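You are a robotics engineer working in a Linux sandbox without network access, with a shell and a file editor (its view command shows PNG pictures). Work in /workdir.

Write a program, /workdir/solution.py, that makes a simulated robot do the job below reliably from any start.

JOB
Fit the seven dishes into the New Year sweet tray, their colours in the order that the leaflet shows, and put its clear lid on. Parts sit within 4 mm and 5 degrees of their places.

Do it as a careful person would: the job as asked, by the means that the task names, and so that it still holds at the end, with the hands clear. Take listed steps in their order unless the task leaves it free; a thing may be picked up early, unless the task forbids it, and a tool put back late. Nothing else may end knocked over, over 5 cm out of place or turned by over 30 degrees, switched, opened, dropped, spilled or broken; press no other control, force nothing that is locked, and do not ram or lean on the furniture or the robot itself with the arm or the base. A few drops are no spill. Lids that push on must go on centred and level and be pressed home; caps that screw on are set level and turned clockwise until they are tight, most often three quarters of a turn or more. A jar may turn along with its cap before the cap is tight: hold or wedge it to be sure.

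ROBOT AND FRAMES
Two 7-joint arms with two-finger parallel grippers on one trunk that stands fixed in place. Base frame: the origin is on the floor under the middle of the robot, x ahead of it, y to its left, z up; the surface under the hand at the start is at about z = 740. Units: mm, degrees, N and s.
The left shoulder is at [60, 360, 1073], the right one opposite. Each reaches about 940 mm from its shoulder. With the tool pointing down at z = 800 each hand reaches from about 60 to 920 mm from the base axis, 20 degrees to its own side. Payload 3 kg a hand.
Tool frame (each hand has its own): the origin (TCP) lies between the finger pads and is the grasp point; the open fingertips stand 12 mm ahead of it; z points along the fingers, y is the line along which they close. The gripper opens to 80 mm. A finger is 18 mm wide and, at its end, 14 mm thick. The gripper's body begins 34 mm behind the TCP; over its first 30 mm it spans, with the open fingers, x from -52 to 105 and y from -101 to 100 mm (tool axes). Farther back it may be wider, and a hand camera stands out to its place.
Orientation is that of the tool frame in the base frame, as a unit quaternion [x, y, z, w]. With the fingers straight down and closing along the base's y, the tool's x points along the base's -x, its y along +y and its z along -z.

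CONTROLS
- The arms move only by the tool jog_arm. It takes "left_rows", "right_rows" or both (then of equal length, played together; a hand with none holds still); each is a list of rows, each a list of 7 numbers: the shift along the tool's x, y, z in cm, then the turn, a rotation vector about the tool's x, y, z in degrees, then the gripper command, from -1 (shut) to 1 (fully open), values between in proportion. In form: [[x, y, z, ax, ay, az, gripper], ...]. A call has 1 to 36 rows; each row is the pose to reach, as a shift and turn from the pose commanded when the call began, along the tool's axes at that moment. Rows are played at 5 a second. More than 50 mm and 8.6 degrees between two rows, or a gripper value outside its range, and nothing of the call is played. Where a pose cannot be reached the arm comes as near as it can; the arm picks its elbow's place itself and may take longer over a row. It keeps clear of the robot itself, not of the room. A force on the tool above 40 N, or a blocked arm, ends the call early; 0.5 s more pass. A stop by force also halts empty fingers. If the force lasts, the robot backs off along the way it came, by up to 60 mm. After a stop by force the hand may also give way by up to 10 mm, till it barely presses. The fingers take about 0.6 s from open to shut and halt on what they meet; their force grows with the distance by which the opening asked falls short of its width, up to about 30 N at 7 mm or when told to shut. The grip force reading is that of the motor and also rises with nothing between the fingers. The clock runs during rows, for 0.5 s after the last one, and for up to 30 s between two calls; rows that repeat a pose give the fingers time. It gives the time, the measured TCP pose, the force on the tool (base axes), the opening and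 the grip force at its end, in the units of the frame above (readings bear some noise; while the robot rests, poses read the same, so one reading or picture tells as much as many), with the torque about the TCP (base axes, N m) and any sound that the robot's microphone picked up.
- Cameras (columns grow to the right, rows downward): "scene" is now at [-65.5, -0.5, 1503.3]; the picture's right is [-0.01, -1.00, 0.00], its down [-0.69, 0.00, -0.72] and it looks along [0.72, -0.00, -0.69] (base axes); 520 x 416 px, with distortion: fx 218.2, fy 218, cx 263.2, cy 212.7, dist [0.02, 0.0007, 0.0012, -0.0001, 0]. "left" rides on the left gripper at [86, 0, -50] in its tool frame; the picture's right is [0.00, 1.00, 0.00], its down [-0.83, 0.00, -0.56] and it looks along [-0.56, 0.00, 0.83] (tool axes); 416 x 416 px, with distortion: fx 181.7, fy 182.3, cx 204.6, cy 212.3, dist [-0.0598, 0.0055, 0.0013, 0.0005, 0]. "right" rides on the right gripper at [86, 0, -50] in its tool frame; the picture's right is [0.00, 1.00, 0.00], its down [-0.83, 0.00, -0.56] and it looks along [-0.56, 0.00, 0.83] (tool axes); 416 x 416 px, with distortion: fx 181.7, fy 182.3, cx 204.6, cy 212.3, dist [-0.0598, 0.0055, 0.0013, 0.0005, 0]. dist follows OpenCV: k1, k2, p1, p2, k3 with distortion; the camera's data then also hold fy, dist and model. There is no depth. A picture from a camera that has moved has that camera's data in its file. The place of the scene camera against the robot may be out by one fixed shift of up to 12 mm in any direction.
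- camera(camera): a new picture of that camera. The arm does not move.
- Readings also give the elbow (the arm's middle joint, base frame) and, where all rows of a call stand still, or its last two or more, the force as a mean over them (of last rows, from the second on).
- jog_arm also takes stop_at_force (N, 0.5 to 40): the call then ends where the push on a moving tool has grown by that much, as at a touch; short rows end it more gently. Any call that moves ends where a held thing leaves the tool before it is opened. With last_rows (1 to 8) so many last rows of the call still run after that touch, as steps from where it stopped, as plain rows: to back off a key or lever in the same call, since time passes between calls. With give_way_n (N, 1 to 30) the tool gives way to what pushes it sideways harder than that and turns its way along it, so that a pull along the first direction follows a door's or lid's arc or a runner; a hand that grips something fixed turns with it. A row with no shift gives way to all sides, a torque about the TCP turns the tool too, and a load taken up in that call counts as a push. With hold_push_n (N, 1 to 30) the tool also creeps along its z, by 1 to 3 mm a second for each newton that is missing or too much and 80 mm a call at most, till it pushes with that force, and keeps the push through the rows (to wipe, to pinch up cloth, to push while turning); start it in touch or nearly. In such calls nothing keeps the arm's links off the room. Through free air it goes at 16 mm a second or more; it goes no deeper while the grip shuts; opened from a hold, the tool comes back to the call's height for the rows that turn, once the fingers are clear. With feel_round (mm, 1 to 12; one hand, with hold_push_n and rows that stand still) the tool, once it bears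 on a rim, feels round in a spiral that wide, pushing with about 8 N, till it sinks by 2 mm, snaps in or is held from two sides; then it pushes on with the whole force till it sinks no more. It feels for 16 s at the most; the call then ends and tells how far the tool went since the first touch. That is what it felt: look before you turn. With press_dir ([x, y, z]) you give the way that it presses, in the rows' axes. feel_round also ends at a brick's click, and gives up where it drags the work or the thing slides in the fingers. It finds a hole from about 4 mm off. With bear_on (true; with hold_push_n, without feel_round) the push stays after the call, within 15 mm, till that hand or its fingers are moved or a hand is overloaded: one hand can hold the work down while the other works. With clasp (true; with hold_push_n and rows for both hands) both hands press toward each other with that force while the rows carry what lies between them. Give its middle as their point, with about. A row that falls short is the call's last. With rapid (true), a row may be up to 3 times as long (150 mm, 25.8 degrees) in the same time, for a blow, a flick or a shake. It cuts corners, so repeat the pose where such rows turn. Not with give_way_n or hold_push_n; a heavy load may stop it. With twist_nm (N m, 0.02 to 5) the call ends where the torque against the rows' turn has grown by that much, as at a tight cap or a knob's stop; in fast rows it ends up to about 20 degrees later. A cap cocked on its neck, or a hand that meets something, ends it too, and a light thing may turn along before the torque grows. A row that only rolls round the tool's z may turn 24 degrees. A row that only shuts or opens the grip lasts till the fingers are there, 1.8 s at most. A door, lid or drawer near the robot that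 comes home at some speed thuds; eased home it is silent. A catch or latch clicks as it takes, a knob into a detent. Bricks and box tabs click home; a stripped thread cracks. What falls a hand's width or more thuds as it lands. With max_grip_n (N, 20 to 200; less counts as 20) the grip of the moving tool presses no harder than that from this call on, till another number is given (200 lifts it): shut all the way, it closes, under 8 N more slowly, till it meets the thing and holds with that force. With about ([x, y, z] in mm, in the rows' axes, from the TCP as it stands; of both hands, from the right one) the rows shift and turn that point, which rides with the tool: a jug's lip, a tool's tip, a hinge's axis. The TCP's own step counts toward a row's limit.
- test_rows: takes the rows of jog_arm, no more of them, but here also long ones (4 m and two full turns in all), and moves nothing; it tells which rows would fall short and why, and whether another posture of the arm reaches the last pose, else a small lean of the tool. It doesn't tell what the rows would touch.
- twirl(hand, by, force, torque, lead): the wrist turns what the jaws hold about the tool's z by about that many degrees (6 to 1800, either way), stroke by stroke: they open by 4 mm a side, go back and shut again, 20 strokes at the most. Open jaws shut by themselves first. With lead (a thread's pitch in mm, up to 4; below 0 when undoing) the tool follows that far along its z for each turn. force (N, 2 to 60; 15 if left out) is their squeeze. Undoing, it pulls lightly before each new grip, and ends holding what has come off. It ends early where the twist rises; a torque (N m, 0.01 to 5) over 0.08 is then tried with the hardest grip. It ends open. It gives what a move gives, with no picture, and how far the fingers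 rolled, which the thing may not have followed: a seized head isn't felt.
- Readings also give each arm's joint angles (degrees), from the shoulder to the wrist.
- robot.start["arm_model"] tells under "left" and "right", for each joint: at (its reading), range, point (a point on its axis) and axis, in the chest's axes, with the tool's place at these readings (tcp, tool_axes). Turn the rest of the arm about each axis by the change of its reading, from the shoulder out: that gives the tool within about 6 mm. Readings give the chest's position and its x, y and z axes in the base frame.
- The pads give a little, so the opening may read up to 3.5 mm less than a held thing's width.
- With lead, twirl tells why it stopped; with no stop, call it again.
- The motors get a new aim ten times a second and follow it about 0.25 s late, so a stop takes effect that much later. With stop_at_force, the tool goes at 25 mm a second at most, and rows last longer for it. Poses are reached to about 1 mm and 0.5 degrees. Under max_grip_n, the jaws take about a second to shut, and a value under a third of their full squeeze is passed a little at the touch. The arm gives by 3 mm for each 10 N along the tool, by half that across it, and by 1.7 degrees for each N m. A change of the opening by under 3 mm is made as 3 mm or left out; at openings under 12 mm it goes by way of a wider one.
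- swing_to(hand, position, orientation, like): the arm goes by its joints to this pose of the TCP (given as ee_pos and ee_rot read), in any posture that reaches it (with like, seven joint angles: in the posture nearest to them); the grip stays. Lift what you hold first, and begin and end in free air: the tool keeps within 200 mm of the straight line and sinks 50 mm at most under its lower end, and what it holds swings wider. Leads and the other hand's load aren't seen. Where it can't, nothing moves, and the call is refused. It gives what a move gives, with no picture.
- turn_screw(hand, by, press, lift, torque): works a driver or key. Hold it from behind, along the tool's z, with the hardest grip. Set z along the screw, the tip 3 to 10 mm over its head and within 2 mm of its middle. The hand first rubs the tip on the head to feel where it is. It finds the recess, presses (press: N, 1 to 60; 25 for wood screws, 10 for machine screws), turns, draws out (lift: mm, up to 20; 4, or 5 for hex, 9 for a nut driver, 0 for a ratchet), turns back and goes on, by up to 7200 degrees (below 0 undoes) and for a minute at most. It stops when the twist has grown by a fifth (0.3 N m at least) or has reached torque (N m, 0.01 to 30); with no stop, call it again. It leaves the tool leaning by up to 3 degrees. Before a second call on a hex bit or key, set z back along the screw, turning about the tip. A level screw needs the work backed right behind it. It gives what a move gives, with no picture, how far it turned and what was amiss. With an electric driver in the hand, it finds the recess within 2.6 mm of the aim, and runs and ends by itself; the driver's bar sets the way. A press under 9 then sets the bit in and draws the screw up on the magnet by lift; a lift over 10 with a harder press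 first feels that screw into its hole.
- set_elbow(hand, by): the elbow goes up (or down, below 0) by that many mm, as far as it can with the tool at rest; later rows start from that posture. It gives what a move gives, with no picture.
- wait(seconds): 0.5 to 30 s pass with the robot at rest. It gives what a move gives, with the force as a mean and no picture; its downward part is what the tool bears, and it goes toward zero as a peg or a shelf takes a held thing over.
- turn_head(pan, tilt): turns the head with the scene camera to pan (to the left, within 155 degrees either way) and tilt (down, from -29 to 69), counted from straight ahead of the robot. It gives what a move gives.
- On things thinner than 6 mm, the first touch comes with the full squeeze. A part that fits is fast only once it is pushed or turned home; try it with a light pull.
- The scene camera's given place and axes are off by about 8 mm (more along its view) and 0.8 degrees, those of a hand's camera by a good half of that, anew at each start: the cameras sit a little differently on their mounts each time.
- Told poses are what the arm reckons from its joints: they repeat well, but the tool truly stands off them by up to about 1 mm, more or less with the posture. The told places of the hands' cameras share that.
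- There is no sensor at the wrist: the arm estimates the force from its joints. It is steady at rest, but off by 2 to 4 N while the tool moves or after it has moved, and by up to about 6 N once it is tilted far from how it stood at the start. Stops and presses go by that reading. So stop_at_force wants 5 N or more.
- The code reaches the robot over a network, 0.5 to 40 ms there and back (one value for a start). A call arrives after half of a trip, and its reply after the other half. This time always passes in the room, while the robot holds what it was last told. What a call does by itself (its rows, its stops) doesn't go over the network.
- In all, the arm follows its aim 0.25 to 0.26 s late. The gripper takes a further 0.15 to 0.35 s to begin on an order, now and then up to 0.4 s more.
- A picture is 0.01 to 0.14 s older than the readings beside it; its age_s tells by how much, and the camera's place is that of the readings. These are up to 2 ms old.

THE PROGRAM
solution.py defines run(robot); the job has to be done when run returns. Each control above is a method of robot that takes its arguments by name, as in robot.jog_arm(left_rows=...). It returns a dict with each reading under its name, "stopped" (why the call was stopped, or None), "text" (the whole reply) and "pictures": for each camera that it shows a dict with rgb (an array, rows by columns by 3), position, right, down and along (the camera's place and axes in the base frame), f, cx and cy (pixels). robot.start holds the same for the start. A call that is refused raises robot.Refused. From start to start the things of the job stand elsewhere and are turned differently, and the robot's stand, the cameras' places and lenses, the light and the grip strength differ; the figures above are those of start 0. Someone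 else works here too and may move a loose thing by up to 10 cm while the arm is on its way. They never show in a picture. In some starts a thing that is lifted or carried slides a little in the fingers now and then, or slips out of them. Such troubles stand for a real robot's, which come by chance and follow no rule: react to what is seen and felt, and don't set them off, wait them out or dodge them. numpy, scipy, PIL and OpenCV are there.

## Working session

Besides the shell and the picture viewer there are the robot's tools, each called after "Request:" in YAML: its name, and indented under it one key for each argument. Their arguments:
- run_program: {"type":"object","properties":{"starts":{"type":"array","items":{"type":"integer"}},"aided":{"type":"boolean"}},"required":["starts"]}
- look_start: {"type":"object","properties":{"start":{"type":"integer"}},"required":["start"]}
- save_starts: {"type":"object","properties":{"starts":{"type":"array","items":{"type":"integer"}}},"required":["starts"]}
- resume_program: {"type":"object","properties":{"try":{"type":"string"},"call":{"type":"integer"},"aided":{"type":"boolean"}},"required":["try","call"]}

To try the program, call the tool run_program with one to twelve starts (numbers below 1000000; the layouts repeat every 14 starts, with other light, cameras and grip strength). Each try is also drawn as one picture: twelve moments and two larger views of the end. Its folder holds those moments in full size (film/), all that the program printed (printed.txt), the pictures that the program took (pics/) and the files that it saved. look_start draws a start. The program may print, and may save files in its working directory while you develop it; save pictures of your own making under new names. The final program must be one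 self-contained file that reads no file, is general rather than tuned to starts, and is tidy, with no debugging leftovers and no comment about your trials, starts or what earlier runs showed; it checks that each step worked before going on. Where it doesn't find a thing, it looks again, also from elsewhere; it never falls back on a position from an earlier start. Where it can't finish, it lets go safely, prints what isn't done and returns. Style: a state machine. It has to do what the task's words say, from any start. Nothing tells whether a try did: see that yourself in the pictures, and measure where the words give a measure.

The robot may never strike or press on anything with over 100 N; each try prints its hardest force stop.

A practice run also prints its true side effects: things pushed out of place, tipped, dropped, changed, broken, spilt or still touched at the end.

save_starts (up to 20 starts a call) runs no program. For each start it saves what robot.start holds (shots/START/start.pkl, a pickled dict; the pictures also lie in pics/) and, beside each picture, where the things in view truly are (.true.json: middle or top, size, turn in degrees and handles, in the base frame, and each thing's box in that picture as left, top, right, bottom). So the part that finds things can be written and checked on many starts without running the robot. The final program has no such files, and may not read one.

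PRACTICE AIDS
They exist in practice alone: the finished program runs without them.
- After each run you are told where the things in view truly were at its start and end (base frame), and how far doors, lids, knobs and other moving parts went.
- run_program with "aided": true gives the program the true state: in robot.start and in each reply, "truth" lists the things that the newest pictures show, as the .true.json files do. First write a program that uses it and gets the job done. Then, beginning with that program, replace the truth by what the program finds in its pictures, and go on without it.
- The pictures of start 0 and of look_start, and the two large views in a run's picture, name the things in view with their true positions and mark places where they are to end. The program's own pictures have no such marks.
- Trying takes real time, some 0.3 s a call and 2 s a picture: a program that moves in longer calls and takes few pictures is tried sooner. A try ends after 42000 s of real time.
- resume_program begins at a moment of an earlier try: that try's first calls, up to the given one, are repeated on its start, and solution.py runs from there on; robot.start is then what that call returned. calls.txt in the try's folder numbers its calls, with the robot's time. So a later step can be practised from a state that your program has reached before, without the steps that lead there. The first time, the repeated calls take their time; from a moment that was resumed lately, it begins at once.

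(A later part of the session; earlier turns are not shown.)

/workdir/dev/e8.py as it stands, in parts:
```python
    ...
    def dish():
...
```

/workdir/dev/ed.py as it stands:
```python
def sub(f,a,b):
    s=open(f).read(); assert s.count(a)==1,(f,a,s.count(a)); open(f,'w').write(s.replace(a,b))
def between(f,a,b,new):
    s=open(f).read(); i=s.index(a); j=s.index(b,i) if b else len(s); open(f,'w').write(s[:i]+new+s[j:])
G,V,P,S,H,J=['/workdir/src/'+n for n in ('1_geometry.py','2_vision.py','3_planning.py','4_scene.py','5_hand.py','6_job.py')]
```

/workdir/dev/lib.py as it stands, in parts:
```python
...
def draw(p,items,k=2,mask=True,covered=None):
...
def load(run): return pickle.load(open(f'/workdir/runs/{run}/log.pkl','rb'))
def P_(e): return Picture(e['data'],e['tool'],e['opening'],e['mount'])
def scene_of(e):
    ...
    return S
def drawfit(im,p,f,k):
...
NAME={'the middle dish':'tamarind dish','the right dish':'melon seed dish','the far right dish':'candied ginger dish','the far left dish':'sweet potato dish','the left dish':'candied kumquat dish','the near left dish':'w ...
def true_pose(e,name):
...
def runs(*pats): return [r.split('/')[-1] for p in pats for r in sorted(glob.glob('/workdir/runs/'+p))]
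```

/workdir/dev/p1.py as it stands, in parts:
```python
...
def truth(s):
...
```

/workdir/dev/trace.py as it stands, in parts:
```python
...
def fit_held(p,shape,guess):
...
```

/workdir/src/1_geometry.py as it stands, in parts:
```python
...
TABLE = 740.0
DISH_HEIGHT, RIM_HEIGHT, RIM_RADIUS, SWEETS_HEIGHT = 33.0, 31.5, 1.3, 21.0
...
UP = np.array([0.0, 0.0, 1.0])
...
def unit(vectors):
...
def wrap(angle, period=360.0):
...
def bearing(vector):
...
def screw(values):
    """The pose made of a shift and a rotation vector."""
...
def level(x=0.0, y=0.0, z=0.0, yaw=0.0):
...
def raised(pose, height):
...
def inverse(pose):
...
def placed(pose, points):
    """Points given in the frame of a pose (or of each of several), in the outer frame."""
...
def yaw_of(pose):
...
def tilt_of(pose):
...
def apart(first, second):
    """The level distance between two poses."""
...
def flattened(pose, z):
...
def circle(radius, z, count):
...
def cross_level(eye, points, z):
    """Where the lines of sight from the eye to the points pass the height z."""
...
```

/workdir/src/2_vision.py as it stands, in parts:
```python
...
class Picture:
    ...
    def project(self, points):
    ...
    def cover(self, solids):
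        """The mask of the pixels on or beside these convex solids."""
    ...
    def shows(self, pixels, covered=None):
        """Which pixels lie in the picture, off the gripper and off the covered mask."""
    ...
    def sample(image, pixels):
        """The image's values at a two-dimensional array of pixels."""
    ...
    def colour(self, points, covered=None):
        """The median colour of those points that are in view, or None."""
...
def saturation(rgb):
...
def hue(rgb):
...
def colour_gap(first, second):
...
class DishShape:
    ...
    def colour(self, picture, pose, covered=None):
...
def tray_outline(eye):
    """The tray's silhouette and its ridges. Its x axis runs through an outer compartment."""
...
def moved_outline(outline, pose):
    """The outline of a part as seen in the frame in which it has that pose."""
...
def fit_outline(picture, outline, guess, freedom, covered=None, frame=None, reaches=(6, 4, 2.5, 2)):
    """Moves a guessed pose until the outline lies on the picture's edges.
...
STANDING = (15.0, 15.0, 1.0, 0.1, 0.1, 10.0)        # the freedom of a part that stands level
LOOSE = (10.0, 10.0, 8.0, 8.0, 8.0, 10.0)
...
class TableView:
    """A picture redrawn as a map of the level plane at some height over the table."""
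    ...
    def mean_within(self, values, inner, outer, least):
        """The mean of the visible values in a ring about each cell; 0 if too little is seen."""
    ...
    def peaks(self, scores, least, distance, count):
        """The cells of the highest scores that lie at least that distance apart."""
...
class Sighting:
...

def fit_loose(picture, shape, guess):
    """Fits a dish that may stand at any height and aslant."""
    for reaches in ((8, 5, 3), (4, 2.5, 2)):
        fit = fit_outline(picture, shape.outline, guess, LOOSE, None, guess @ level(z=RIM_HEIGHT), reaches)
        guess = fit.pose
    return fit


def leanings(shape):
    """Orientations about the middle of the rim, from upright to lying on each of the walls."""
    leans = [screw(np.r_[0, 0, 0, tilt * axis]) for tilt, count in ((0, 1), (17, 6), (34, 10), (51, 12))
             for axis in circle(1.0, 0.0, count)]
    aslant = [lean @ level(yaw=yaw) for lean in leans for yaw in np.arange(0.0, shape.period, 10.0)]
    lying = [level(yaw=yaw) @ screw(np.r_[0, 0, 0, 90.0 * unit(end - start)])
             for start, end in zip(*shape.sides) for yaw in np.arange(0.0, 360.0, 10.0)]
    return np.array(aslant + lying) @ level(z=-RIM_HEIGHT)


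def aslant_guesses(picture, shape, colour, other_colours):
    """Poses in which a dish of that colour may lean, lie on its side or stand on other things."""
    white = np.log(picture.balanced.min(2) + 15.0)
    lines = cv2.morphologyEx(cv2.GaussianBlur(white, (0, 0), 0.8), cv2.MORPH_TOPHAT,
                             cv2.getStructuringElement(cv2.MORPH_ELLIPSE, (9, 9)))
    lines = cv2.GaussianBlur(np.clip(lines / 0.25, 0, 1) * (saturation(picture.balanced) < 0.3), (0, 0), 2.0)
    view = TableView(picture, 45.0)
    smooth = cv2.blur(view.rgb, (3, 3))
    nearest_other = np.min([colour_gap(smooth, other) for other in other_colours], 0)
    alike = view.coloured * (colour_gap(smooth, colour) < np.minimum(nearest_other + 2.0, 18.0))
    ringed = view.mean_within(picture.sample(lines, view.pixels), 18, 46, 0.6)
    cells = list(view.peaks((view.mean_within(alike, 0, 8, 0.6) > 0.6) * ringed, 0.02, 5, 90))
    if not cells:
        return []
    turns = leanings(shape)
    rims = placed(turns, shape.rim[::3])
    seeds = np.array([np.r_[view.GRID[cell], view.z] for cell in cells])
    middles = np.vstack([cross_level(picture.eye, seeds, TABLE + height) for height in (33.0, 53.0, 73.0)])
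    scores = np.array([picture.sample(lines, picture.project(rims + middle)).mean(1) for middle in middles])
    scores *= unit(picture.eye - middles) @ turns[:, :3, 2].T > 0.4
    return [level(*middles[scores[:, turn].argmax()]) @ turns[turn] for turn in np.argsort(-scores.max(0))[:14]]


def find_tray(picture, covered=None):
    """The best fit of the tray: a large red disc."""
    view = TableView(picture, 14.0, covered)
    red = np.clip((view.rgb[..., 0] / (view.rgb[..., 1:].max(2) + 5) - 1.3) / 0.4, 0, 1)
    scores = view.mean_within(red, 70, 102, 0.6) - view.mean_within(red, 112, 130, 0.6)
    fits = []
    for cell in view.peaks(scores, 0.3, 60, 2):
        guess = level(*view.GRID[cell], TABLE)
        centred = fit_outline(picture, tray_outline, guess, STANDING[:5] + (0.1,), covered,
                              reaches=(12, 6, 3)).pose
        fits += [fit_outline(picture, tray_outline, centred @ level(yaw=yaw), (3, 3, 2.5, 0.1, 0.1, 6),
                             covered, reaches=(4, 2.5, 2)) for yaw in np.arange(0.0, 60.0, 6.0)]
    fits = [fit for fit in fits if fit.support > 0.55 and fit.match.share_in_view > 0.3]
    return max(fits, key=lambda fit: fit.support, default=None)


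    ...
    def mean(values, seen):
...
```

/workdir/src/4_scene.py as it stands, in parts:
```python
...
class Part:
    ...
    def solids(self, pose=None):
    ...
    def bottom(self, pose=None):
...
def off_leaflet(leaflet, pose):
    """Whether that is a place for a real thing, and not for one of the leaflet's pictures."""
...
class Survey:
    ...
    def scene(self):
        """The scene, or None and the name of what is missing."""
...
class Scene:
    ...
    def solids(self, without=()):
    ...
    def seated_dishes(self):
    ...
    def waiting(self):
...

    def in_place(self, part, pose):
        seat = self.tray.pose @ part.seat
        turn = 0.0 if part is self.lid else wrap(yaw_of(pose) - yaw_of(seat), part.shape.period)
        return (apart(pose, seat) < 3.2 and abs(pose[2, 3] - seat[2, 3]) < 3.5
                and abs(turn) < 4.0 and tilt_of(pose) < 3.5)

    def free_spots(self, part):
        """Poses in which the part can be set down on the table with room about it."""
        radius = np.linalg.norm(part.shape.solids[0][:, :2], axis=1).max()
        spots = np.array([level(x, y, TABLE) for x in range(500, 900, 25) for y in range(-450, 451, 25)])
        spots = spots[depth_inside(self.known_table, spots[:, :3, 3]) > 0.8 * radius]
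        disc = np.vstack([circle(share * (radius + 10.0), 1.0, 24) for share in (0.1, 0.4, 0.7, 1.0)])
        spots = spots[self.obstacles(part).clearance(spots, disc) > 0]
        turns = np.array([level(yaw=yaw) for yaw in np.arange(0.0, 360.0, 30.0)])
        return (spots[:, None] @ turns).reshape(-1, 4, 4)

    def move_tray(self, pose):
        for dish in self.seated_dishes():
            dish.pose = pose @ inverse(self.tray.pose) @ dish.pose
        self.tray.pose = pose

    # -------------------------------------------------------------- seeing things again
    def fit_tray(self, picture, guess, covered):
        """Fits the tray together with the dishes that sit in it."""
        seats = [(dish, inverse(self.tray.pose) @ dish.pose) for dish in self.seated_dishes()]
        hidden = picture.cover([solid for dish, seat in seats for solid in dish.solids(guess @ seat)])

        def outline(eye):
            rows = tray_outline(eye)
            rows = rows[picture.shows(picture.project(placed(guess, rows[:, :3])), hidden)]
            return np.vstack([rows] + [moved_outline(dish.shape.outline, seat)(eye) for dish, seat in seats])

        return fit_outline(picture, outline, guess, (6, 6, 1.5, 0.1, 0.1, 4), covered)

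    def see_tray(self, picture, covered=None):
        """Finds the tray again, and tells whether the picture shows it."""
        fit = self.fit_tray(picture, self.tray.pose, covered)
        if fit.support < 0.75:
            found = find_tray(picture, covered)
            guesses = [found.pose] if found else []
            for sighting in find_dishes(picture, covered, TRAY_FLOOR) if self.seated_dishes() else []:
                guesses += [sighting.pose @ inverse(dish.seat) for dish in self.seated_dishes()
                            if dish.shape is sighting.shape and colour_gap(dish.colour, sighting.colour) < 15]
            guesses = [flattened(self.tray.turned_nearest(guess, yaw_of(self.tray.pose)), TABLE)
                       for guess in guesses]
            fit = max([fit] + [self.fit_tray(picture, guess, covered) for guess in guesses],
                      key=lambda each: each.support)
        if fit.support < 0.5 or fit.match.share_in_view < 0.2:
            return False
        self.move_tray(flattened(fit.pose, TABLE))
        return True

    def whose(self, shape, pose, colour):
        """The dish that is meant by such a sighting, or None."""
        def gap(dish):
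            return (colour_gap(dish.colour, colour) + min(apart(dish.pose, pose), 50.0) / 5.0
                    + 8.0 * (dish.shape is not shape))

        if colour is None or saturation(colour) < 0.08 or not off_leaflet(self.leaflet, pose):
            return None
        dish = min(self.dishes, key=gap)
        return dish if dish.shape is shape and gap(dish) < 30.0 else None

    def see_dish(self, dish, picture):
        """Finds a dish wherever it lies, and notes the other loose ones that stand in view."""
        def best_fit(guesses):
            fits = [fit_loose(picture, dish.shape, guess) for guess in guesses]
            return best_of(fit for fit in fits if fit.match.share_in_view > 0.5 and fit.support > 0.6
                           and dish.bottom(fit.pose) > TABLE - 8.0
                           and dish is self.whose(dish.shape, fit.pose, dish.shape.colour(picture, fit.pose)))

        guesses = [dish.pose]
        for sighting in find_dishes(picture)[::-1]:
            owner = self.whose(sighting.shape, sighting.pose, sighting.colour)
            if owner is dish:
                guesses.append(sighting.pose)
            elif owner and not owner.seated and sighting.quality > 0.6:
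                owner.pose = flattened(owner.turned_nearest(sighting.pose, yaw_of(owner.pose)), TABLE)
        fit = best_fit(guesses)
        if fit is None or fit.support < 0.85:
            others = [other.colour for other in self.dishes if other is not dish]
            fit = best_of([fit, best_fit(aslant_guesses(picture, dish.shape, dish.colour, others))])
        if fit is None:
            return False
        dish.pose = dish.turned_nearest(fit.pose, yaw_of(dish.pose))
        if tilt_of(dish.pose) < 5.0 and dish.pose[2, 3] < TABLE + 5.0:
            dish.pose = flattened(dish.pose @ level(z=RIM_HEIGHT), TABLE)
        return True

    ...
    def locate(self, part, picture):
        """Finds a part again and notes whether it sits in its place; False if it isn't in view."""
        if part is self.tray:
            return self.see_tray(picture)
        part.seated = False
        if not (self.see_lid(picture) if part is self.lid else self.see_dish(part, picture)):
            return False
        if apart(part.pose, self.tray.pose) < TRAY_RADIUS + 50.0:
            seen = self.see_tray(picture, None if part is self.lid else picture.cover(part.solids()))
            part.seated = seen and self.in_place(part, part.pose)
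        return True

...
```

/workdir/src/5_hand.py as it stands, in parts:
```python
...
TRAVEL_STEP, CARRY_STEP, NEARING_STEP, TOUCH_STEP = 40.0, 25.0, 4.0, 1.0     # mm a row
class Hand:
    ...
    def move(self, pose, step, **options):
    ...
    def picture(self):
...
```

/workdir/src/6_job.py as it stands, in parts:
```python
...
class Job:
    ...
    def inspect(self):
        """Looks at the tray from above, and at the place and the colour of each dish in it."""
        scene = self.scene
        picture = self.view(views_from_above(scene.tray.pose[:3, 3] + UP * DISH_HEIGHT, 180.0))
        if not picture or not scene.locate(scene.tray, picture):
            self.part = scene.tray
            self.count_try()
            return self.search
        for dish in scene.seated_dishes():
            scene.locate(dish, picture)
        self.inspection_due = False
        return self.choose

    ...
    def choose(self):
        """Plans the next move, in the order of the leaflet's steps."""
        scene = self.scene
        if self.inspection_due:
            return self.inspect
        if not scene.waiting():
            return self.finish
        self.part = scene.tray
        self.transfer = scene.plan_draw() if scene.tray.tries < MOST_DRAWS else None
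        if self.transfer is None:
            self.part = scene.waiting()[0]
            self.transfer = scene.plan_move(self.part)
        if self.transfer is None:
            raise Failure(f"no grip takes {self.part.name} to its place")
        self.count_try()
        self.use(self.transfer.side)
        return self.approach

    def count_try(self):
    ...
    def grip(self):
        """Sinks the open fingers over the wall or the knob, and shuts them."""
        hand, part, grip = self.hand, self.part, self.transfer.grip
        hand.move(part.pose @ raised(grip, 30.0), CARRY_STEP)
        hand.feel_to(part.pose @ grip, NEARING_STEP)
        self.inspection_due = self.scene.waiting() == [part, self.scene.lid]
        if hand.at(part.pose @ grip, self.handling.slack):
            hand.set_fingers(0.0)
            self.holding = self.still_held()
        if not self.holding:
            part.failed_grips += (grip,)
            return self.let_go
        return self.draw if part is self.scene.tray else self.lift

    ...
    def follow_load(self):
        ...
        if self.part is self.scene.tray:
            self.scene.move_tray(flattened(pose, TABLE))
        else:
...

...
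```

```bash
cd /workdir && grep "check>\|align>" runs/025_start10/trace.txt | sed 's/\.0\([] ,)]\|$\)/\1/g' | awk '{n=substr($1,2)+0; if (n>195 && n<445 || n>760) print}' | cut -c1-200; grep -n "choose>app" runs/025_start10/trace.txt | sed -n '8,22p' | cut -c1-150
```

```text
#202 check>choose (805.4 40.8 743.9 y66.2 t9.2) TRUE [805, 42] y66 t10 z739 tray(756.9 -80.5 740 y-113.3 t0) TRUE [754, -82] y-112 t0 z740 rel(66.6 3.4 -5.1 y-0.5 t9.2) 
#210 align>lower (783.1 -21.3 792.6 y66.4 t1.1) TRUE [782, -22] y66 t0 z792 tray(756.3 -81.2 740 y-113.4 t0) TRUE [754, -82] y-112 t0 z740 rel(1.6 -0.9 43.6 y-0.3 t1.1) 
#233 check>choose (779.2 -20.6 748.2 y67.5 t1.3) TRUE [779, -22] y67 t0 z749 tray(757 -80.7 740 y-113.9 t0) TRUE [754, -82] y-112 t0 z740 rel(-0.1 4.1 -0.8 y1.4 t1.3) 
#241 align>lower (783.2 -21.7 794.8 y65.9 t1.5) TRUE [783, -22] y66 t1 z794 tray(756.6 -81 740 y-114.1 t0) TRUE [754, -81] y-112 t0 z740 rel(1 -0.1 45.8 y0 t1.5) 
#271 align>lower (784.1 -22.7 793.8 y66 t1.3) TRUE [783, -23] y66 t2 z792 tray(757.5 -81.2 740 y-114.8 t0) TRUE [755, -81] y-113 t0 z740 rel(0.2 0.4 44.8 y0.8 t1.3) 
#301 align>carry (782.2 -21.8 789.4 y65.4 t0.9) TRUE [782, -22] y66 t0 z789 tray(758.4 -80.6 740 y-116.8 t0) TRUE [756, -81] y-115 t0 z740 rel(-0.8 5.3 40.4 y2.2 t0.9) 
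#303 align>lower (787.6 -23.4 792.8 y63.3 t0.2) TRUE [787, -23] y63 t1 z792 tray(758.3 -80.8 740 y-116.8 t0) TRUE [756, -81] y-115 t0 z740 rel(0.4 -0.3 43.8 y0.1 t0.2) 
#332 align>put_aside (788.1 -24.4 792.7 y62.9 t0.1) TRUE [787, -23] y63 t1 z792 tray(758.3 -80.8 740 y-116.8 t0) TRUE [756, -81] y-115 t0 z740 rel(-0.2 -1.1 43.7 y-0.3 t0.1) 
#334 align>lower (776.1 100.1 793.9 y120.5 t2.2) TRUE [774, 100] y120 t2 z792 
#341 check>choose (775.2 99.9 740 y119.4 t0) TRUE [774, 99] y119 t0 z740 
#349 align>lower (786.9 -22.9 792.2 y63.2 t1.7) TRUE [786, -23] y63 t1 z791 tray(758.7 -80.7 740 y-117.3 t0) TRUE [756, -81] y-115 t0 z740 rel(0.3 1.5 43.2 y0.5 t1.7) 
#379 align>lower (788.5 -23.7 792.9 y62.8 t0.8) TRUE [788, -24] y63 t1 z792 tray(759.9 -80.9 740 y-118.2 t0) TRUE [758, -81] y-116 t0 z740 rel(-0.1 1.9 43.9 y1.1 t0.8) 
#402 check>choose (789.7 -22.9 749 y62.3 t1.2) TRUE [789, -24] y62 t0 z749 tray(760.8 -80.8 740 y-119.1 t0) TRUE [759, -81] y-117 t0 z740 rel(0.7 2.9 0 y1.4 t1.2) SEATED 
#413 check>choose (716.1 17.4 756.3 y114.4 t36.4) TRUE [711, 24] y115 t37 z738 tray(762.8 -80.3 740 y-119 t0) TRUE [759, -81] y-117 t0 z740 rel(43.8 -10.2 7.3 y-6.6 t36.4) 
#424 align>lower (728.6 -23.7 794.4 y121.3 t0.6) TRUE [730, -27] y121 t0 z794 tray(760.2 -78.8 740 y-118.6 t0) TRUE [759, -81] y-117 t0 z740 rel(-0.5 -1.7 45.4 y-0 t0.6) 
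#441 check>choose (725.5 -25.8 749.6 y122.2 t0.5) TRUE [726, -27] y122 t0 z749 tray(761.5 -79 740 y-119.4 t0) TRUE [759, -81] y-118 t0 z740 rel(0.1 3.9 0.6 y1.6 t0.5) 
#766 align>lower (747.6 -14.6 792.9 y112 t1.2) TRUE [749, -18] y112 t1 z792 tray(772.5 -76 740 y-127.8 t0) TRUE [770, -78] y-126 t0 z740 rel(2.2 -0.2 43.9 y-0.2 t1.2) 
#795 check>choose (746.3 -16.8 749.5 y113.2 t0.5) TRUE [747, -18] y113 t0 z749 tray(773.9 -76.1 740 y-128.5 t0) TRUE [771, -77] y-127 t0 z740 rel(1.3 3.9 0.5 y1.7 t0.5) 
#803 align>lower (749.9 -14.2 792.2 y111.4 t1.2) TRUE [750, -17] y111 t1 z792 tray(774 -76 740 y-128.6 t0) TRUE [771, -77] y-127 t0 z740 rel(2.4 -0.1 43.2 y0 t1.2) 
#820 check>choose (747.5 -17.4 749.2 y112.9 t0.7) TRUE [748, -19] y112 t0 z749 tray(774.4 -75.9 740 y-128.9 t0) TRUE [772, -77] y-127 t0 z740 rel(0.2 4 0.2 y1.7 t0.7) 
55:#129 choose>approach the far right dish right final tilt 15 m89/79 roll 123/142 cost 0.6 goal (795.4 -130.8 749.0 y-51.3 t0.0) 
62:#144 choose>approach the far left dish right final tilt 15 m165/47 roll -24/141 cost 0.9 goal (817.0 -70.8 749.0 y8.6 t0.0) 
67:#156 choose>approach the far left dish right final tilt 20 m117/59 roll 59/141 cost 0.7 goal (817.5 -70.5 749.0 y8.6 t0.0) 
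74:#173 choose>approach the left dish left STAGE tilt 25 m40/176 roll -108/-74 cost 2.4 goal (700.0 100.0 740.0 y-60.0 t0.0) 
80:#189 choose>approach the left dish left final tilt 15 m51/49 roll 114/-115 cost 0.6 goal (780.8 -21.3 749.0 y66.9 t0.0) 
85:#202 choose>approach the left dish left final tilt 20 m62/61 roll -118/-115 cost 0.4 goal (782.2 -21.7 749.0 y66.7 t0.0) 
100:#233 choose>approach the left dish left final tilt 20 m60/59 roll -115/-116 cost 0.6 goal (783.0 -22.2 749.0 y66.1 t0.0) 
158:#341 choose>approach the left dish left final tilt 20 m101/54 roll -69/-119 cost 0.4 goal (787.2 -23.7 749.0 y63.2 t0.0) 
189:#402 choose>approach the near left dish left final tilt 15 m289/77 roll -94/-57 cost 0.3 goal (728.0 -25.9 749.0 y120.9 t0.0) 
194:#415 choose>approach the near left dish right final tilt 10 m52/96 roll 69/71 cost 0.4 goal (729.8 -25.4 749.0 y121.0 t0.0) 
206:#441 choose>approach the near left dish right final tilt 15 m109/105 roll 72/70 cost 0.4 goal (728.9 -23.9 749.0 y120.6 t0.0) 
221:#474 choose>approach the near left dish right final tilt 15 m112/107 roll 70/68 cost 0.4 goal (731.1 -23.0 749.0 y119.8 t0.0) 
226:#484 choose>approach the near left dish right final tilt 15 m100/107 roll 79/69 cost 0.2 goal (731.4 -23.5 749.0 y119.8 t0.0) 
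244:#521 choose>approach the near left dish right final tilt 15 m104/97 roll 70/67 cost 0.3 goal (735.3 -21.6 749.0 y118.0 t0.0) 
260:#554 choose>approach the near left dish right final tilt 15 m101/95 roll 69/67 cost 0.4 goal (736.7 -21.0 749.0 y117.2 t0.0) 
```

```bash
cd /workdir && grep "check>\|align>" runs/025_start10/trace.txt | sed 's/\.0\([] ,)]\|$\)/\1/g' | awk '{n=substr($1,2)+0; if (n<195) print}' | cut -c1-200; cat dev/t11.py
```

```text
#46 check>choose (753.9 -78.7 740 y-111.5 t0) TRUE [754, -82] y-112 t0 z740 
#57 check>choose (708.8 -191.2 753.1 y16 t27.1) TRUE [707, -199] y-39 t28 z732 tray(753.6 -79.1 740 y-111.3 t0) TRUE [754, -82] y-112 t0 z740 rel(120.7 -1 4.1 y127.3 t27.1) 
#65 align>lower (754.2 -78.9 793.6 y9.2 t1.2) TRUE [754, -81] y-51 t1 z792 tray(753.5 -80.1 740 y-111.2 t0) TRUE [754, -82] y-112 t0 z740 rel(-1.4 0.3 44.6 y120.4 t1.2) 
#71 check>choose (752.8 -79.6 750.2 y8.7 t1.2) TRUE [754, -81] y-52 t0 z749 tray(753.6 -80.1 740 y-111.5 t0) TRUE [754, -82] y-112 t0 z740 rel(-0.2 -0.9 1.2 y120.1 t1.2) SEATED 
#82 check>choose (726.3 -6.6 762.4 y-99.3 t3.3) TRUE [726, -9] y-100 t4 z759 tray(754.9 -80.2 740 y-111.6 t0) TRUE [754, -82] y-112 t0 z740 rel(-122 -53.6 13.4 y12.2 t3.3) 
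#90 align>lower (731 -139.5 793.5 y-110.7 t0.6) TRUE [732, -142] y-112 t0 z792 tray(753.2 -79.5 740 y-110.8 t0) TRUE [754, -82] y-112 t0 z740 rel(-0 0.6 44.5 y0.2 t0.6) 
#97 check>choose (731 -140 749.1 y-111.4 t0.4) TRUE [731, -142] y-112 t0 z749 tray(753.7 -79.6 740 y-111.1 t0) TRUE [754, -82] y-112 t0 z740 rel(0.5 0.6 0.1 y-0.3 t0.4) SEATED 
#109 align>lower (626.6 102.3 793.6 y-60.4 t0.7) TRUE [626, 100] y-60 t0 z793 
#116 check>choose (625.5 99.4 740 y-59.9 t0) TRUE [625, 98] y-60 t0 z740 
#129 check>choose (712.5 26 753.5 y-62.8 t30.6) TRUE [709, 33] y-63 t30 z739 tray(755.5 -80.9 740 y-111.3 t0) TRUE [754, -82] y-112 t0 z740 rel(-174.3 33.3 4.5 y-11.4 t30.6) 
#137 align>lower (795.6 -130.7 794.6 y-50.1 t0.6) TRUE [796, -132] y-51 t1 z793 tray(753.8 -80.3 740 y-110.9 t0) TRUE [754, -82] y-112 t0 z740 rel(1.5 0.7 45.6 y0.8 t0.6) 
#144 check>choose (794.2 -130.3 749 y-51 t0.8) TRUE [795, -131] y-52 t0 z749 tray(753.8 -80.4 740 y-111.4 t0) TRUE [754, -82] y-112 t0 z740 rel(0.2 0.5 -0 y0.4 t0.8) SEATED 
#156 check>choose (749.2 -201.7 752 y-80 t25.9) TRUE [749, -209] y-80 t26 z736 tray(754.2 -80 740 y-111.4 t0) TRUE [754, -82] y-112 t0 z740 rel(-87.1 -119.5 3 y-88.6 t25.9) 
#164 align>lower (820.9 -69.6 793.1 y9.1 t1.5) TRUE [820, -70] y8 t1 z791 tray(754.8 -80.2 740 y-112.6 t0) TRUE [754, -82] y-112 t0 z740 rel(3 2 44.1 y1.7 t1.5) 
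#171 check>choose (817.7 -71.5 749.2 y7.1 t0.3) TRUE [817, -73] y7 t0 z749 tray(755.7 -80.2 740 y-113.1 t0) TRUE [754, -82] y-112 t0 z740 rel(-1.4 1.2 0.2 y0.3 t0.3) SEATED 
#182 align>lower (700.9 99.3 793.7 y-60 t0.4) TRUE [700, 99] y-60 t0 z793 
#189 check>choose (700.9 100.6 740 y-60.2 t0) TRUE [699, 100] y-60 t0 z740 
from lib import *
D=[(r,e) for r in runs(*sys.argv[1:]) for e in load(r) if e['state']=='align' and e['part']!='the lid']
def ev(tag,show=False):
    R=[]
    for r,e in D:
        S=scene_of(e); part=S.part
        if apart(part.pose,S.tray.pose@part.seat)>8: continue
        p=P_(e); prior=part.pose; held=fit_held(p,part.shape,prior); held=prior if held is None else held; part.pose=held
        f=S.fit_tray(p,S.tray.pose,p.cover(part.solids())); S.see_tray(p,p.cover(part.solids()))
        t=e['truth'][NAME[e['part']]]; c=np.array(t['centre'])
        ed=placed(held,UP*16.5)-c; ep=placed(prior,UP*16.5)-c
        et=(S.tray.pose@part.seat)[:3,3]-(true_pose(e,'the tray')@part.seat)[:3,3]
        u=heading(yaw_of(p.tool)); v=np.cross(UP,u); B=np.array([u,v,UP])
        R.append(np.r_[B@ed,B@ep,(B@et)[:2],f.pose[2,3]-TABLE,(B@(ed-et))[:2],(B@(ep-et))[:2],tilt_of(held)-t['tilt'],wrap(yaw_of(S.tray.pose)-e['truth'][NAME['the tray']]['yaw'],60),t['tilt']])
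        if show: print(r,e['n'],e['side'][0],R[-1].round(1))
    R=np.array(R); ok=R[:,-1]<=1
    print(tag,len(R),'cols: held(3) prior(3) tray(2) trayz rel(2) relprior(2) tilt yaw\n  mean',R[ok].mean(0),'\n  std ',R[ok].std(0),'\n  rel rms %.2f p95 %.2f'%(np.sqrt((R[:,9:11]**2).sum(1).mean()),np.percentile(np.hypot(*R[:,9:11].T),95)))
if __name__=='__main__': ev('now')
```

```bash
cd /workdir/dev && cat > t24.py <<'E'
# tray fit variants on align pictures: error of the slot relative to the held dish
from lib import *
from multiprocessing import Pool
def fit_tray(S,picture,guess,covered,share,fr=(6, 6, 1.5, 0.1, 0.1, 4)):
    seats=[]
    for d in S.seated_dishes():
        rec=inverse(S.tray.pose)@d.pose
        seats.append((d,rec if share else d.seat))
    hidden = picture.cover([solid for dish, seat in seats for solid in dish.solids(guess @ seat)])
    def outline(eye):
        rows = tray_outline(eye)
        rows = rows[picture.shows(picture.project(placed(guess, rows[:, :3])), hidden)]
        return np.vstack([rows] + [moved_outline(dish.shape.outline, seat)(eye) for dish, seat in seats if share is not None])
    return fit_outline(picture, outline, guess, fr, covered)
def one(r):
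    R=[]
    for e in load(r):
        if e['state']!='align' or not e['truth']: continue
        S=scene_of(e); part=S.part
        if apart(part.pose,S.tray.pose@part.seat)>8 or not S.seated_dishes(): continue
        p=P_(e); held=fit_held(p,part.shape,part.pose)
        if held is None: continue
        t=e['truth'][NAME[e['part']]]
        if t['tilt']>2: continue
        ed=(placed(held,UP*(33 if part is S.lid else 16.5))-t['centre'])[:2]; T=true_pose(e,'the tray'); row=[part is S.lid]
        for share in (1,0,None):
            f=fit_tray(S,p,S.tray.pose,None if part is S.lid else p.cover(part.solids(held)),share)
            et=(f.pose@part.seat)[:2,3]-(T@part.seat)[:2,3]
            row+=[np.hypot(*(ed-et)),wrap(yaw_of(f.pose)-yaw_of(T),60),f.support]
        R.append(row)
    return r,np.array(R)
if __name__=='__main__':
  with Pool(2) as P: RR=[x for x in P.map(one,runs(*sys.argv[1:]),1) if len(x[1])]
  for r,R in RR: print(r,len(R),np.sqrt((R[:,[1,4,7]]**2).mean(0)),R[:,[1,4,7]].max(0),'yaw',R[:,[2,5,8]].mean(0).round(1))
  R=np.vstack([R for r,R in RR if r!='025_start10'])
  for lid in (0,1):
    Q=R[R[:,0]==lid]; print(len(Q),'rms',np.sqrt((Q[:,1:]**2).mean(0)),'p95',np.percentile(Q[:,[1,4,7]],95,axis=0),'min sup',Q[:,[3,6,9]].min(0))
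E
OMP_NUM_THREADS=1 timeout 560 python t24.py '020*' '021*' '023*' '025*'
```

```text
020_start16 7 [1.46 1.59 1.53] [2.36 2.79 2.54] yaw [0.1 0.3 0.2]
020_start17 7 [1.06 1.12 1.1 ] [1.66 1.72 1.68] yaw [-0.1  0.   0.1]
020_start23 7 [1.06 1.08 1.12] [1.57 1.49 1.64] yaw [0.6 0.6 0.5]
020_start29 7 [1.39 1.31 1.2 ] [2.65 2.06 1.73] yaw [0.4 0.5 0.5]
020_start30 7 [1.42 0.82 1.06] [2.04 1.24 1.69] yaw [-0.8 -0.6 -0.7]
020_start38 7 [0.91 0.92 0.82] [1.32 1.23 1.13] yaw [0.9 0.5 0.7]
020_start56 7 [0.99 0.88 1.04] [1.87 1.32 2.01] yaw [-0.5 -0.4  0. ]
020_start7 7 [0.82 0.76 1.11] [1.2  1.23 1.86] yaw [0.6 0.7 0.7]
021_start28 4 [1.11 1.32 1.38] [1.63 2.1  2.13] yaw [-0.2  0.2  0.1]
021_start37 6 [2.09 1.19 1.52] [3.19 1.71 2.23] yaw [-0.1 -0.2  0.1]
021_start5 2 [1.05 0.83 0.98] [1.17 1.   1.04] yaw [0.6 1.  0.6]
021_start8 7 [0.99 1.07 1.06] [1.31 1.57 1.64] yaw [-0.2 -0.   0.1]
023_start3 5 [1.36 1.72 1.27] [2.08 2.67 1.95] yaw [ 0.1 -0.   0.7]
023_start49 8 [0.98 0.93 1.22] [1.64 1.83 1.85] yaw [0.  0.1 0.6]
023_start50 4 [1.15 0.93 1.24] [1.59 1.52 1.72] yaw [0.2 0.5 0.5]
023_start52 6 [2.16 2.16 2.01] [3.36 3.3  2.69] yaw [0.7 0.9 0.4]
023_start65 6 [2.02 2.11 1.89] [2.75 2.81 2.35] yaw [0.4 0.4 0.4]
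023_start73 3 [1.44 0.98 1.14] [1.86 1.31 1.4 ] yaw [0.4 0.9 1.1]
025_start10 22 [4.34 2.26 2.14] [5.73 3.14 3.14] yaw [-1.4 -0.2 -0.2]
025_start11 8 [1.25 0.82 1.51] [1.72 1.62 2.32] yaw [-0.4  0.3 -0.7]
025_start4 4 [1.97 1.46 1.68] [3.24 1.96 2.42] yaw [-0.7 -0.6 -0.3]
025_start9 3 [1.33 1.17 1.26] [1.67 1.28 1.45] yaw [0.9 0.7 0.6]
108 rms [1.34 0.65 0.83 1.22 0.64 0.83 1.28 0.79 0.92] p95 [2.67 2.08 2.33] min sup [0.56 0.67 0.62]
14 rms [1.59 0.54 0.86 1.5  0.5  0.78 1.62 0.56 0.94] p95 [2.46 2.34 2.34] min sup [0.66 0.69 0.85]
```

```bash
cd /workdir/dev && python - <<'E'
from ed import *
between(S,'    def move_tray(self, pose):','    def see_tray(','''    def move_tray(self, pose):
        self.tray.pose = flattened(pose, TABLE)
        for dish in self.seated_dishes():
            dish.pose = self.tray.pose @ dish.seat

    # -------------------------------------------------------------- seeing things again
    def fit_tray(self, picture, guess, covered):
        """Fits the tray together with the dishes that sit in it."""
        dishes = self.seated_dishes()
        hidden = picture.cover([solid for dish in dishes for solid in dish.solids(guess @ dish.seat)])

        def outline(eye):
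            rows = tray_outline(eye)
            rows = rows[picture.shows(picture.project(placed(guess, rows[:, :3])), hidden)]
            return np.vstack([rows] + [moved_outline(dish.shape.outline, dish.seat)(eye) for dish in dishes])

        return fit_outline(picture, outline, guess, (6, 6, 1.5, 0.1, 0.1, 4), covered)

''')
sub(S,"self.move_tray(flattened(fit.pose, TABLE))","self.move_tray(fit.pose)")
sub(J,"self.scene.move_tray(flattened(pose, TABLE))","self.scene.move_tray(pose)")
between(S,'    def in_place(','    def free_spots','''    def in_place(self, part):
        """Whether the part lies down in its place, where the tray leaves it little play."""
        seat = self.tray.pose @ part.seat
        turn = 0.0 if part is self.lid else wrap(yaw_of(part.pose) - yaw_of(seat), part.shape.period)
        return (apart(part.pose, seat) < 4.5 and abs(turn) < 5.0
                and -6.0 < part.pose[2, 3] - seat[2, 3] < 3.5 and tilt_of(part.pose) < 3.5)

''')
sub(S,"self.in_place(part, part.pose)","self.in_place(part)")
sub(J,'''        self.inspection_due = self.scene.waiting() == [part, self.scene.lid]
''','')
sub(J,'''        if self.inspection_due:
            return self.inspect
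''','''        self.inspection_due |= self.part in scene.dishes and scene.waiting() == [scene.lid]
        if self.inspection_due:
            return self.inspect
''')
sub(J,'''        scene = self.scene
        picture = self.view(views''','''        scene, self.part = self.scene, self.scene.tray
        picture = self.view(views''')
sub(J,'''            self.part = scene.tray
            self.count_try()
''','''            self.count_try()
''')
sub(J,"hand.move(part.pose @ raised(grip, 30.0), CARRY_STEP)","hand.move(part.pose @ grip @ level(z=-32.0), CARRY_STEP)")
# ---- vision
between(V,'def fit_loose(','def find_tray','''def fit_loose(picture, shape, guess):
    """Fits a dish that may stand at any height and aslant, or one that lies on its side on the table."""
    outline, freedom = (shape.outline, LOOSE) if tilt_of(guess) < 89.0 else (shape.lifted_outline, STANDING)
    for reaches in ((8, 5, 3), (4, 2.5, 2)):
        middle = level(*placed(guess, UP * RIM_HEIGHT))
        fit = fit_outline(picture, outline, guess, freedom, None, middle, reaches)
        guess = fit.pose
    return fit


def fallen_guesses(picture, shape, colour, other_colours):
    """Poses in which a dish of that colour may lean, stand on other things or lie on its side."""
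    white = np.log(picture.balanced.min(2) + 15.0)
    lines = cv2.morphologyEx(cv2.GaussianBlur(white, (0, 0), 0.8), cv2.MORPH_TOPHAT,
                             cv2.getStructuringElement(cv2.MORPH_ELLIPSE, (9, 9)))
    lines = cv2.GaussianBlur(np.clip(lines / 0.25, 0, 1) * (saturation(picture.balanced) < 0.3), (0, 0), 2.0)
    view = TableView(picture, 45.0)
    smooth = cv2.blur(view.rgb, (3, 3))
    nearest_other = np.min([colour_gap(smooth, other) for other in other_colours], 0)
    alike = view.coloured * (colour_gap(smooth, colour) < np.minimum(nearest_other + 2.0, 18.0))
    ringed = view.mean_within(picture.sample(lines, view.pixels), 18, 46, 0.6)
    cells = view.peaks((view.mean_within(alike, 0, 8, 0.6) > 0.6) * ringed, 0.02, 5, 90)
    seeds = np.array([np.r_[view.GRID[cell], view.z] for cell in cells])

    def likeliest(turns, heights, count):
        """Of these turns about the rim's middle at these heights, those with the rim on light lines."""
        turns = np.array(turns) @ level(z=-RIM_HEIGHT)
        rims = placed(turns, shape.rim[::3])
        middles = np.vstack([cross_level(picture.eye, seeds, TABLE + height) for height in heights])
        scores = np.array([picture.sample(lines, picture.project(rims + middle)).mean(1) for middle in middles])
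        scores *= unit(picture.eye - middles) @ turns[:, :3, 2].T > 0.4
        return [level(*middles[scores[:, turn].argmax()]) @ turns[turn] for turn in np.argsort(-scores.max(0))[:count]]

    leaning = [screw(np.r_[0, 0, 0, tilt * axis]) @ level(yaw=yaw)
               for tilt, count in ((0, 1), (17, 6), (34, 10), (51, 12))
               for axis in circle(1.0, 0.0, count) for yaw in np.arange(0.0, shape.period, 10.0)]
    lying = [level(yaw=yaw) @ screw(np.r_[0, 0, 0, 90.0 * unit(end - start)])
             for start, end in zip(*shape.sides) for yaw in np.arange(0.0, 360.0, 10.0)]
    return likeliest(leaning, (36.0, 54.0, 72.0), 14) + likeliest(lying, (30.0,), 8) if len(seeds) else []


''')
s=open(S).read().replace('aslant_guesses','fallen_guesses'); open(S,'w').write(s)
E
cat > t23.py <<'E'
from lib import *
f_=lambda P:'(%.1f %.1f %.1f ax%.0f t%.0f)'%(*placed(P,UP*16.5),bearing(P[:3,2]),tilt_of(P))
ims=[]
for a in sys.argv[1:]:
    run,n=a.split(':'); e=[e for e in load(run) if e['n']==int(n)][0]; S=scene_of(e); p=P_(e); d=S.part
    t=e['truth'][NAME[d.name]]; print(a,t['centre'],t['yaw'],t['tilt'],'own h%.0f s%.2f'%(hue(d.colour),saturation(d.colour)))
    F=[(g,fit_loose(p,d.shape,g)) for g in fallen_guesses(p,d.shape,d.colour,[o.colour for o in S.dishes if o is not d])]
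    F.sort(key=lambda x:-x[1].support)
    for g,f in F[:3]:
        c=d.shape.colour(p,f.pose); r=p.colour(placed(f.pose,d.shape.rim))
        print('  ',f_(g),'->',f_(f.pose),'%.2f %.2f'%(f.support,f.match.share_in_view),'%.1f'%d.bottom(f.pose),None if c is None else 'h%.0f s%.2f'%(hue(c),saturation(c)),'rim s%.2f'%saturation(r))
    ok=S.see_dish(d,p); print('  ',ok,f_(d.pose))
    im=draw(p,[],k=3,mask=False)
    if F: drawfit(im,p,F[0][1],3)
    u=np.int32(p.project(placed(d.pose,UP*16.5) if ok else np.array(t['centre']))*3); x0,y0=np.clip(u-240,0,416*3-480); ims.append(im[y0:y0+480,x0:x0+480])
ims+=[ims[0]*0]*(-len(ims)%3)
cv2.imwrite('../m.png',np.vstack([np.hstack(ims[i:i+3]) for i in range(0,len(ims),3)]))
E
python -c "
from lib import *
for r in ('025_start9','025_start12'): print([e['n'] for e in load(r) if e['state']=='search'])"
python t23.py 024_start50:7 025_start6:64 025_start6:113 025_start12:66 025_start12:88 025_start9:196
```

```text
[193, 195, 197, 199, 201, 203, 206, 208, 210, 212, 214, 216, 218, 220, 222, 225, 227, 229, 231, 233, 235]
[74, 76, 78, 80, 82, 84, 88]
024_start50:7 [656.0, 27.0, 770.0] -132.0 90 own h96 s0.39
   (656.5 25.3 770.0 ax153 t90) -> (653.4 25.3 768.2 ax136 t90) 0.74 1.00 738.4 h95 s0.37 rim s0.10
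   (651.0 25.9 770.0 ax133 t90) -> (653.4 25.4 768.2 ax136 t90) 0.73 1.00 738.4 h95 s0.37 rim s0.10
   (659.9 18.4 770.0 ax143 t90) -> (661.1 7.8 764.5 ax142 t90) 0.57 1.00 734.7 h95 s0.36 rim s0.10
   True (653.4 25.3 768.2 ax136 t90)
025_start6:64 [688.0, -184.0, 769.0] -20.0 90 own h20 s0.41
   (689.5 -182.2 770.0 ax-110 t90) -> (688.1 -184.0 769.0 ax-111 t90) 0.89 1.00 739.6 h21 s0.49 rim s0.13
   (689.5 -182.2 770.0 ax-110 t90) -> (688.1 -184.0 769.0 ax-111 t90) 0.89 1.00 739.6 h21 s0.49 rim s0.13
   (691.8 -183.3 770.0 ax-120 t90) -> (688.1 -184.0 769.0 ax-111 t90) 0.89 1.00 739.6 h21 s0.49 rim s0.13
   True (688.1 -184.0 769.0 ax-111 t90)
025_start6:113 [693.0, -196.0, 769.0] -21.0 90 own h20 s0.41
   (641.8 151.2 761.7 ax-150 t17) -> (644.0 152.0 763.5 ax-147 t21) 0.72 0.48 736.5 h37 s0.13 rim s0.10
   (641.8 151.2 761.7 ax-150 t17) -> (643.8 152.7 763.6 ax-148 t22) 0.67 0.48 736.1 h36 s0.13 rim s0.11
   (647.2 151.5 763.6 ax-126 t34) -> (644.9 149.8 765.2 ax-148 t23) 0.63 0.48 737.5 h37 s0.13 rim s0.10
   True (643.6 151.6 765.2 ax-154 t28)
025_start12:66 [679.0, -185.0, 769.0] -43.0 90 own h20 s0.43
   (793.5 47.9 797.0 ax0 t0) -> (787.8 39.1 798.8 ax92 t7) 0.74 0.64 779.1 h28 s0.66 rim s0.16
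   (793.5 47.9 797.0 ax0 t0) -> (787.9 39.5 798.6 ax90 t7) 0.74 0.64 778.8 h28 s0.66 rim s0.15
   (801.6 73.5 779.0 ax0 t0) -> (788.9 69.4 780.1 ax60 t4) 0.71 0.68 761.2 h27 s0.66 rim s0.15
   False (719.8 -144.3 810.7 ax-162 t0)
025_start12:88 [679.0, -185.0, 769.0] -43.0 90 own h20 s0.43
   (794.7 84.9 761.7 ax-30 t17) -> (787.8 89.0 763.9 ax15 t5) 0.72 1.00 744.6 h26 s0.56 rim s0.14
   (794.7 84.9 761.7 ax-30 t17) -> (787.1 87.0 764.5 ax18 t4) 0.70 1.00 745.6 h27 s0.57 rim s0.13
   (794.7 84.9 761.7 ax-30 t17) -> (786.3 81.2 766.7 ax24 t5) 0.57 1.00 747.6 h27 s0.56 rim s0.14
   False (781.3 15.8 808.5 ax94 t15)Traceback (most recent call last):
  File "/workdir/dev/t23.py", line 5, in <module>
    run,n=a.split(':'); e=[e for e in load(run) if e['n']==int(n)][0]; S=scene_of(e); p=P_(e); d=S.part
                          ~~~~~~~~~~~~~~~~~~~~~~~~~~~~~~~~~~~~~~~~^^^
IndexError: list index out of range
```

```bash
cd /workdir/dev && python - <<'E'
from ed import *
between(S,'    def whose(','    def see_dish(','''    def whose(self, shape, pose, colour, eye):
        """The dish that is meant by such a sighting, by its colour, its shape and the line of sight; or None."""
        def gap(dish):
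            known = placed(dish.pose, UP * RIM_HEIGHT)
            miss = np.linalg.norm(np.cross(known - eye, unit(placed(pose, UP * RIM_HEIGHT) - eye)))
            return colour_gap(dish.colour, colour) + min(miss, 50.0) / 5.0 + 6.0 * (dish.shape is not shape)

        if colour is None or saturation(colour) < 0.08 or not off_leaflet(self.leaflet, pose):
            return None
        dish = min(self.dishes, key=gap)
        return dish if dish.shape is shape and gap(dish) < 30.0 else None

''')
sub(S,"dish.shape.colour(picture, fit.pose)))","dish.shape.colour(picture, fit.pose), picture.eye))")
sub(S,"sighting.pose, sighting.colour)\n            if owner","sighting.pose, sighting.colour, picture.eye)\n            if owner")
E
cat > t22.py <<'E'
# regression: see_dish on logged pictures; prints those off the truth. args: tilted|all runs
from lib import *
import lib
from multiprocessing import Pool
f_=lambda P:'(%.0f %.0f %.0f t%.0f)'%(*placed(P,UP*16.5),tilt_of(P))
only_tilted=sys.argv[1]=='tilted'
def one(run):
    out=[]
    for e in load(run):
        if e['state'] not in('approach','check','search') or not e['poses'] or 'dish' not in e['part'] or NAME[e['part']] not in e['truth']: continue
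        t=e['truth'][NAME[e['part']]]
        if only_tilted and t['tilt']<3 and t['foot_top_z'][0]<752 and e['state']!='search': continue
        S=scene_of(e); d=S.part; p=P_(e); d.seated=False
        ok=S.see_dish(d,p); c=placed(d.pose,UP*16.5); err=np.linalg.norm(c-t['centre'])
        f=fit_outline(p,d.shape.outline if tilt_of(d.pose)<89 else d.shape.lifted_outline,d.pose,(2,2,2,1,1,1),reaches=(2,2)); col=d.shape.colour(p,d.pose)
        out.append((run,e['n'],e['state'],ok,err,f.support,f.match.share_in_view,-1 if col is None else colour_gap(col,d.colour),t['tilt'],f_(d.pose),t['centre']))
    return out
with Pool(2) as P: R=[x for o in P.map(one,runs(*sys.argv[2:]),1) for x in o]
pickle.dump(R,open('/tmp/t22.pkl','wb'))
good=[x for x in R if x[3] and x[4]<5]; print(len(R),'good',len(good))
for k,n in((5,'support'),(6,'share')): print(n,np.sort([x[k] for x in good])[:10])
print('product',np.sort([x[5]*x[6] for x in good])[:12]); print('colour gap',np.sort([x[7] for x in good])[-10:])
for x in R:
    if x[3] and x[4]>=5: print('%s:%d %s OFF %.1f sup %.2f share %.2f gap %.1f t%d %s %s'%(x[:3]+x[4:]))
import itertools
for (r,t),g in itertools.groupby([x for x in R if not x[3]],lambda x:(x[0],x[8])): print('not seen',r,'t',t,[x[1] for x in g])
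print('lying seen',[(x[0],x[1],round(x[4],1)) for x in good if x[8]>60])
E
OMP_NUM_THREADS=1 timeout 570 python t22.py tilted '021*' '023*' '024*' '025*' | cut -c1-400
```

```text
163 good 76
support [0.74 0.76 0.79 0.83 0.85 0.86 0.87 0.88 0.89 0.89]
share [0.65 0.75 0.77 0.79 0.8  0.88 0.88 0.89 0.9  0.91]
product [0.61 0.68 0.71 0.74 0.75 0.76 0.79 0.79 0.83 0.83 0.84 0.85]
colour gap [ 3.51  3.61  4.    4.2   4.36  5.37  5.61  6.05  6.96 18.92]
023_start52:230 check OFF 11.3 sup 0.79 share 1.00 gap 1.9 t34 (684 -92 774 t34) [682.0, -86.0, 783.0]
025_start12:88 search OFF 294.8 sup 0.72 share 1.00 gap 7.1 t90 (788 89 764 t5) [679.0, -185.0, 769.0]
025_start6:113 check OFF 351.1 sup 0.58 share 0.50 gap 18.2 t90 (644 152 765 t28) [693.0, -196.0, 769.0]
not seen 021_start5 t 90 [159, 162]
not seen 023_start50 t 90 [203, 206, 208, 211, 213, 215, 217, 219, 224, 226, 228, 230, 232, 234, 236]
not seen 024_start50 t 90 [3, 5]
not seen 025_start11 t 26 [95]
not seen 025_start12 t 90 [66, 71, 74, 76, 78, 80, 82, 84]
not seen 025_start4 t 0 [291, 293, 296, 298, 301, 303, 306, 309, 313, 318, 321, 323, 325, 327, 329, 331, 333, 336, 338, 340, 342, 344, 346]
not seen 025_start6 t 90 [57, 60, 62, 71, 74, 76, 85, 88, 90, 99, 102, 104]
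not seen 025_start9 t 90 [189, 193, 195, 197, 199, 201, 203, 206, 208, 210, 212, 214, 216, 218, 220, 222, 225, 227, 229, 231, 233]
lying seen [('023_start50', 221, np.float64(4.8)), ('024_start50', 7, np.float64(3.6)), ('025_start6', 64, np.float64(0.1)), ('025_start6', 78, np.float64(1.5)), ('025_start6', 92, np.float64(0.7)), ('025_start6', 106, np.float64(0.9)), ('025_start9', 235, np.float64(2.8))]
```

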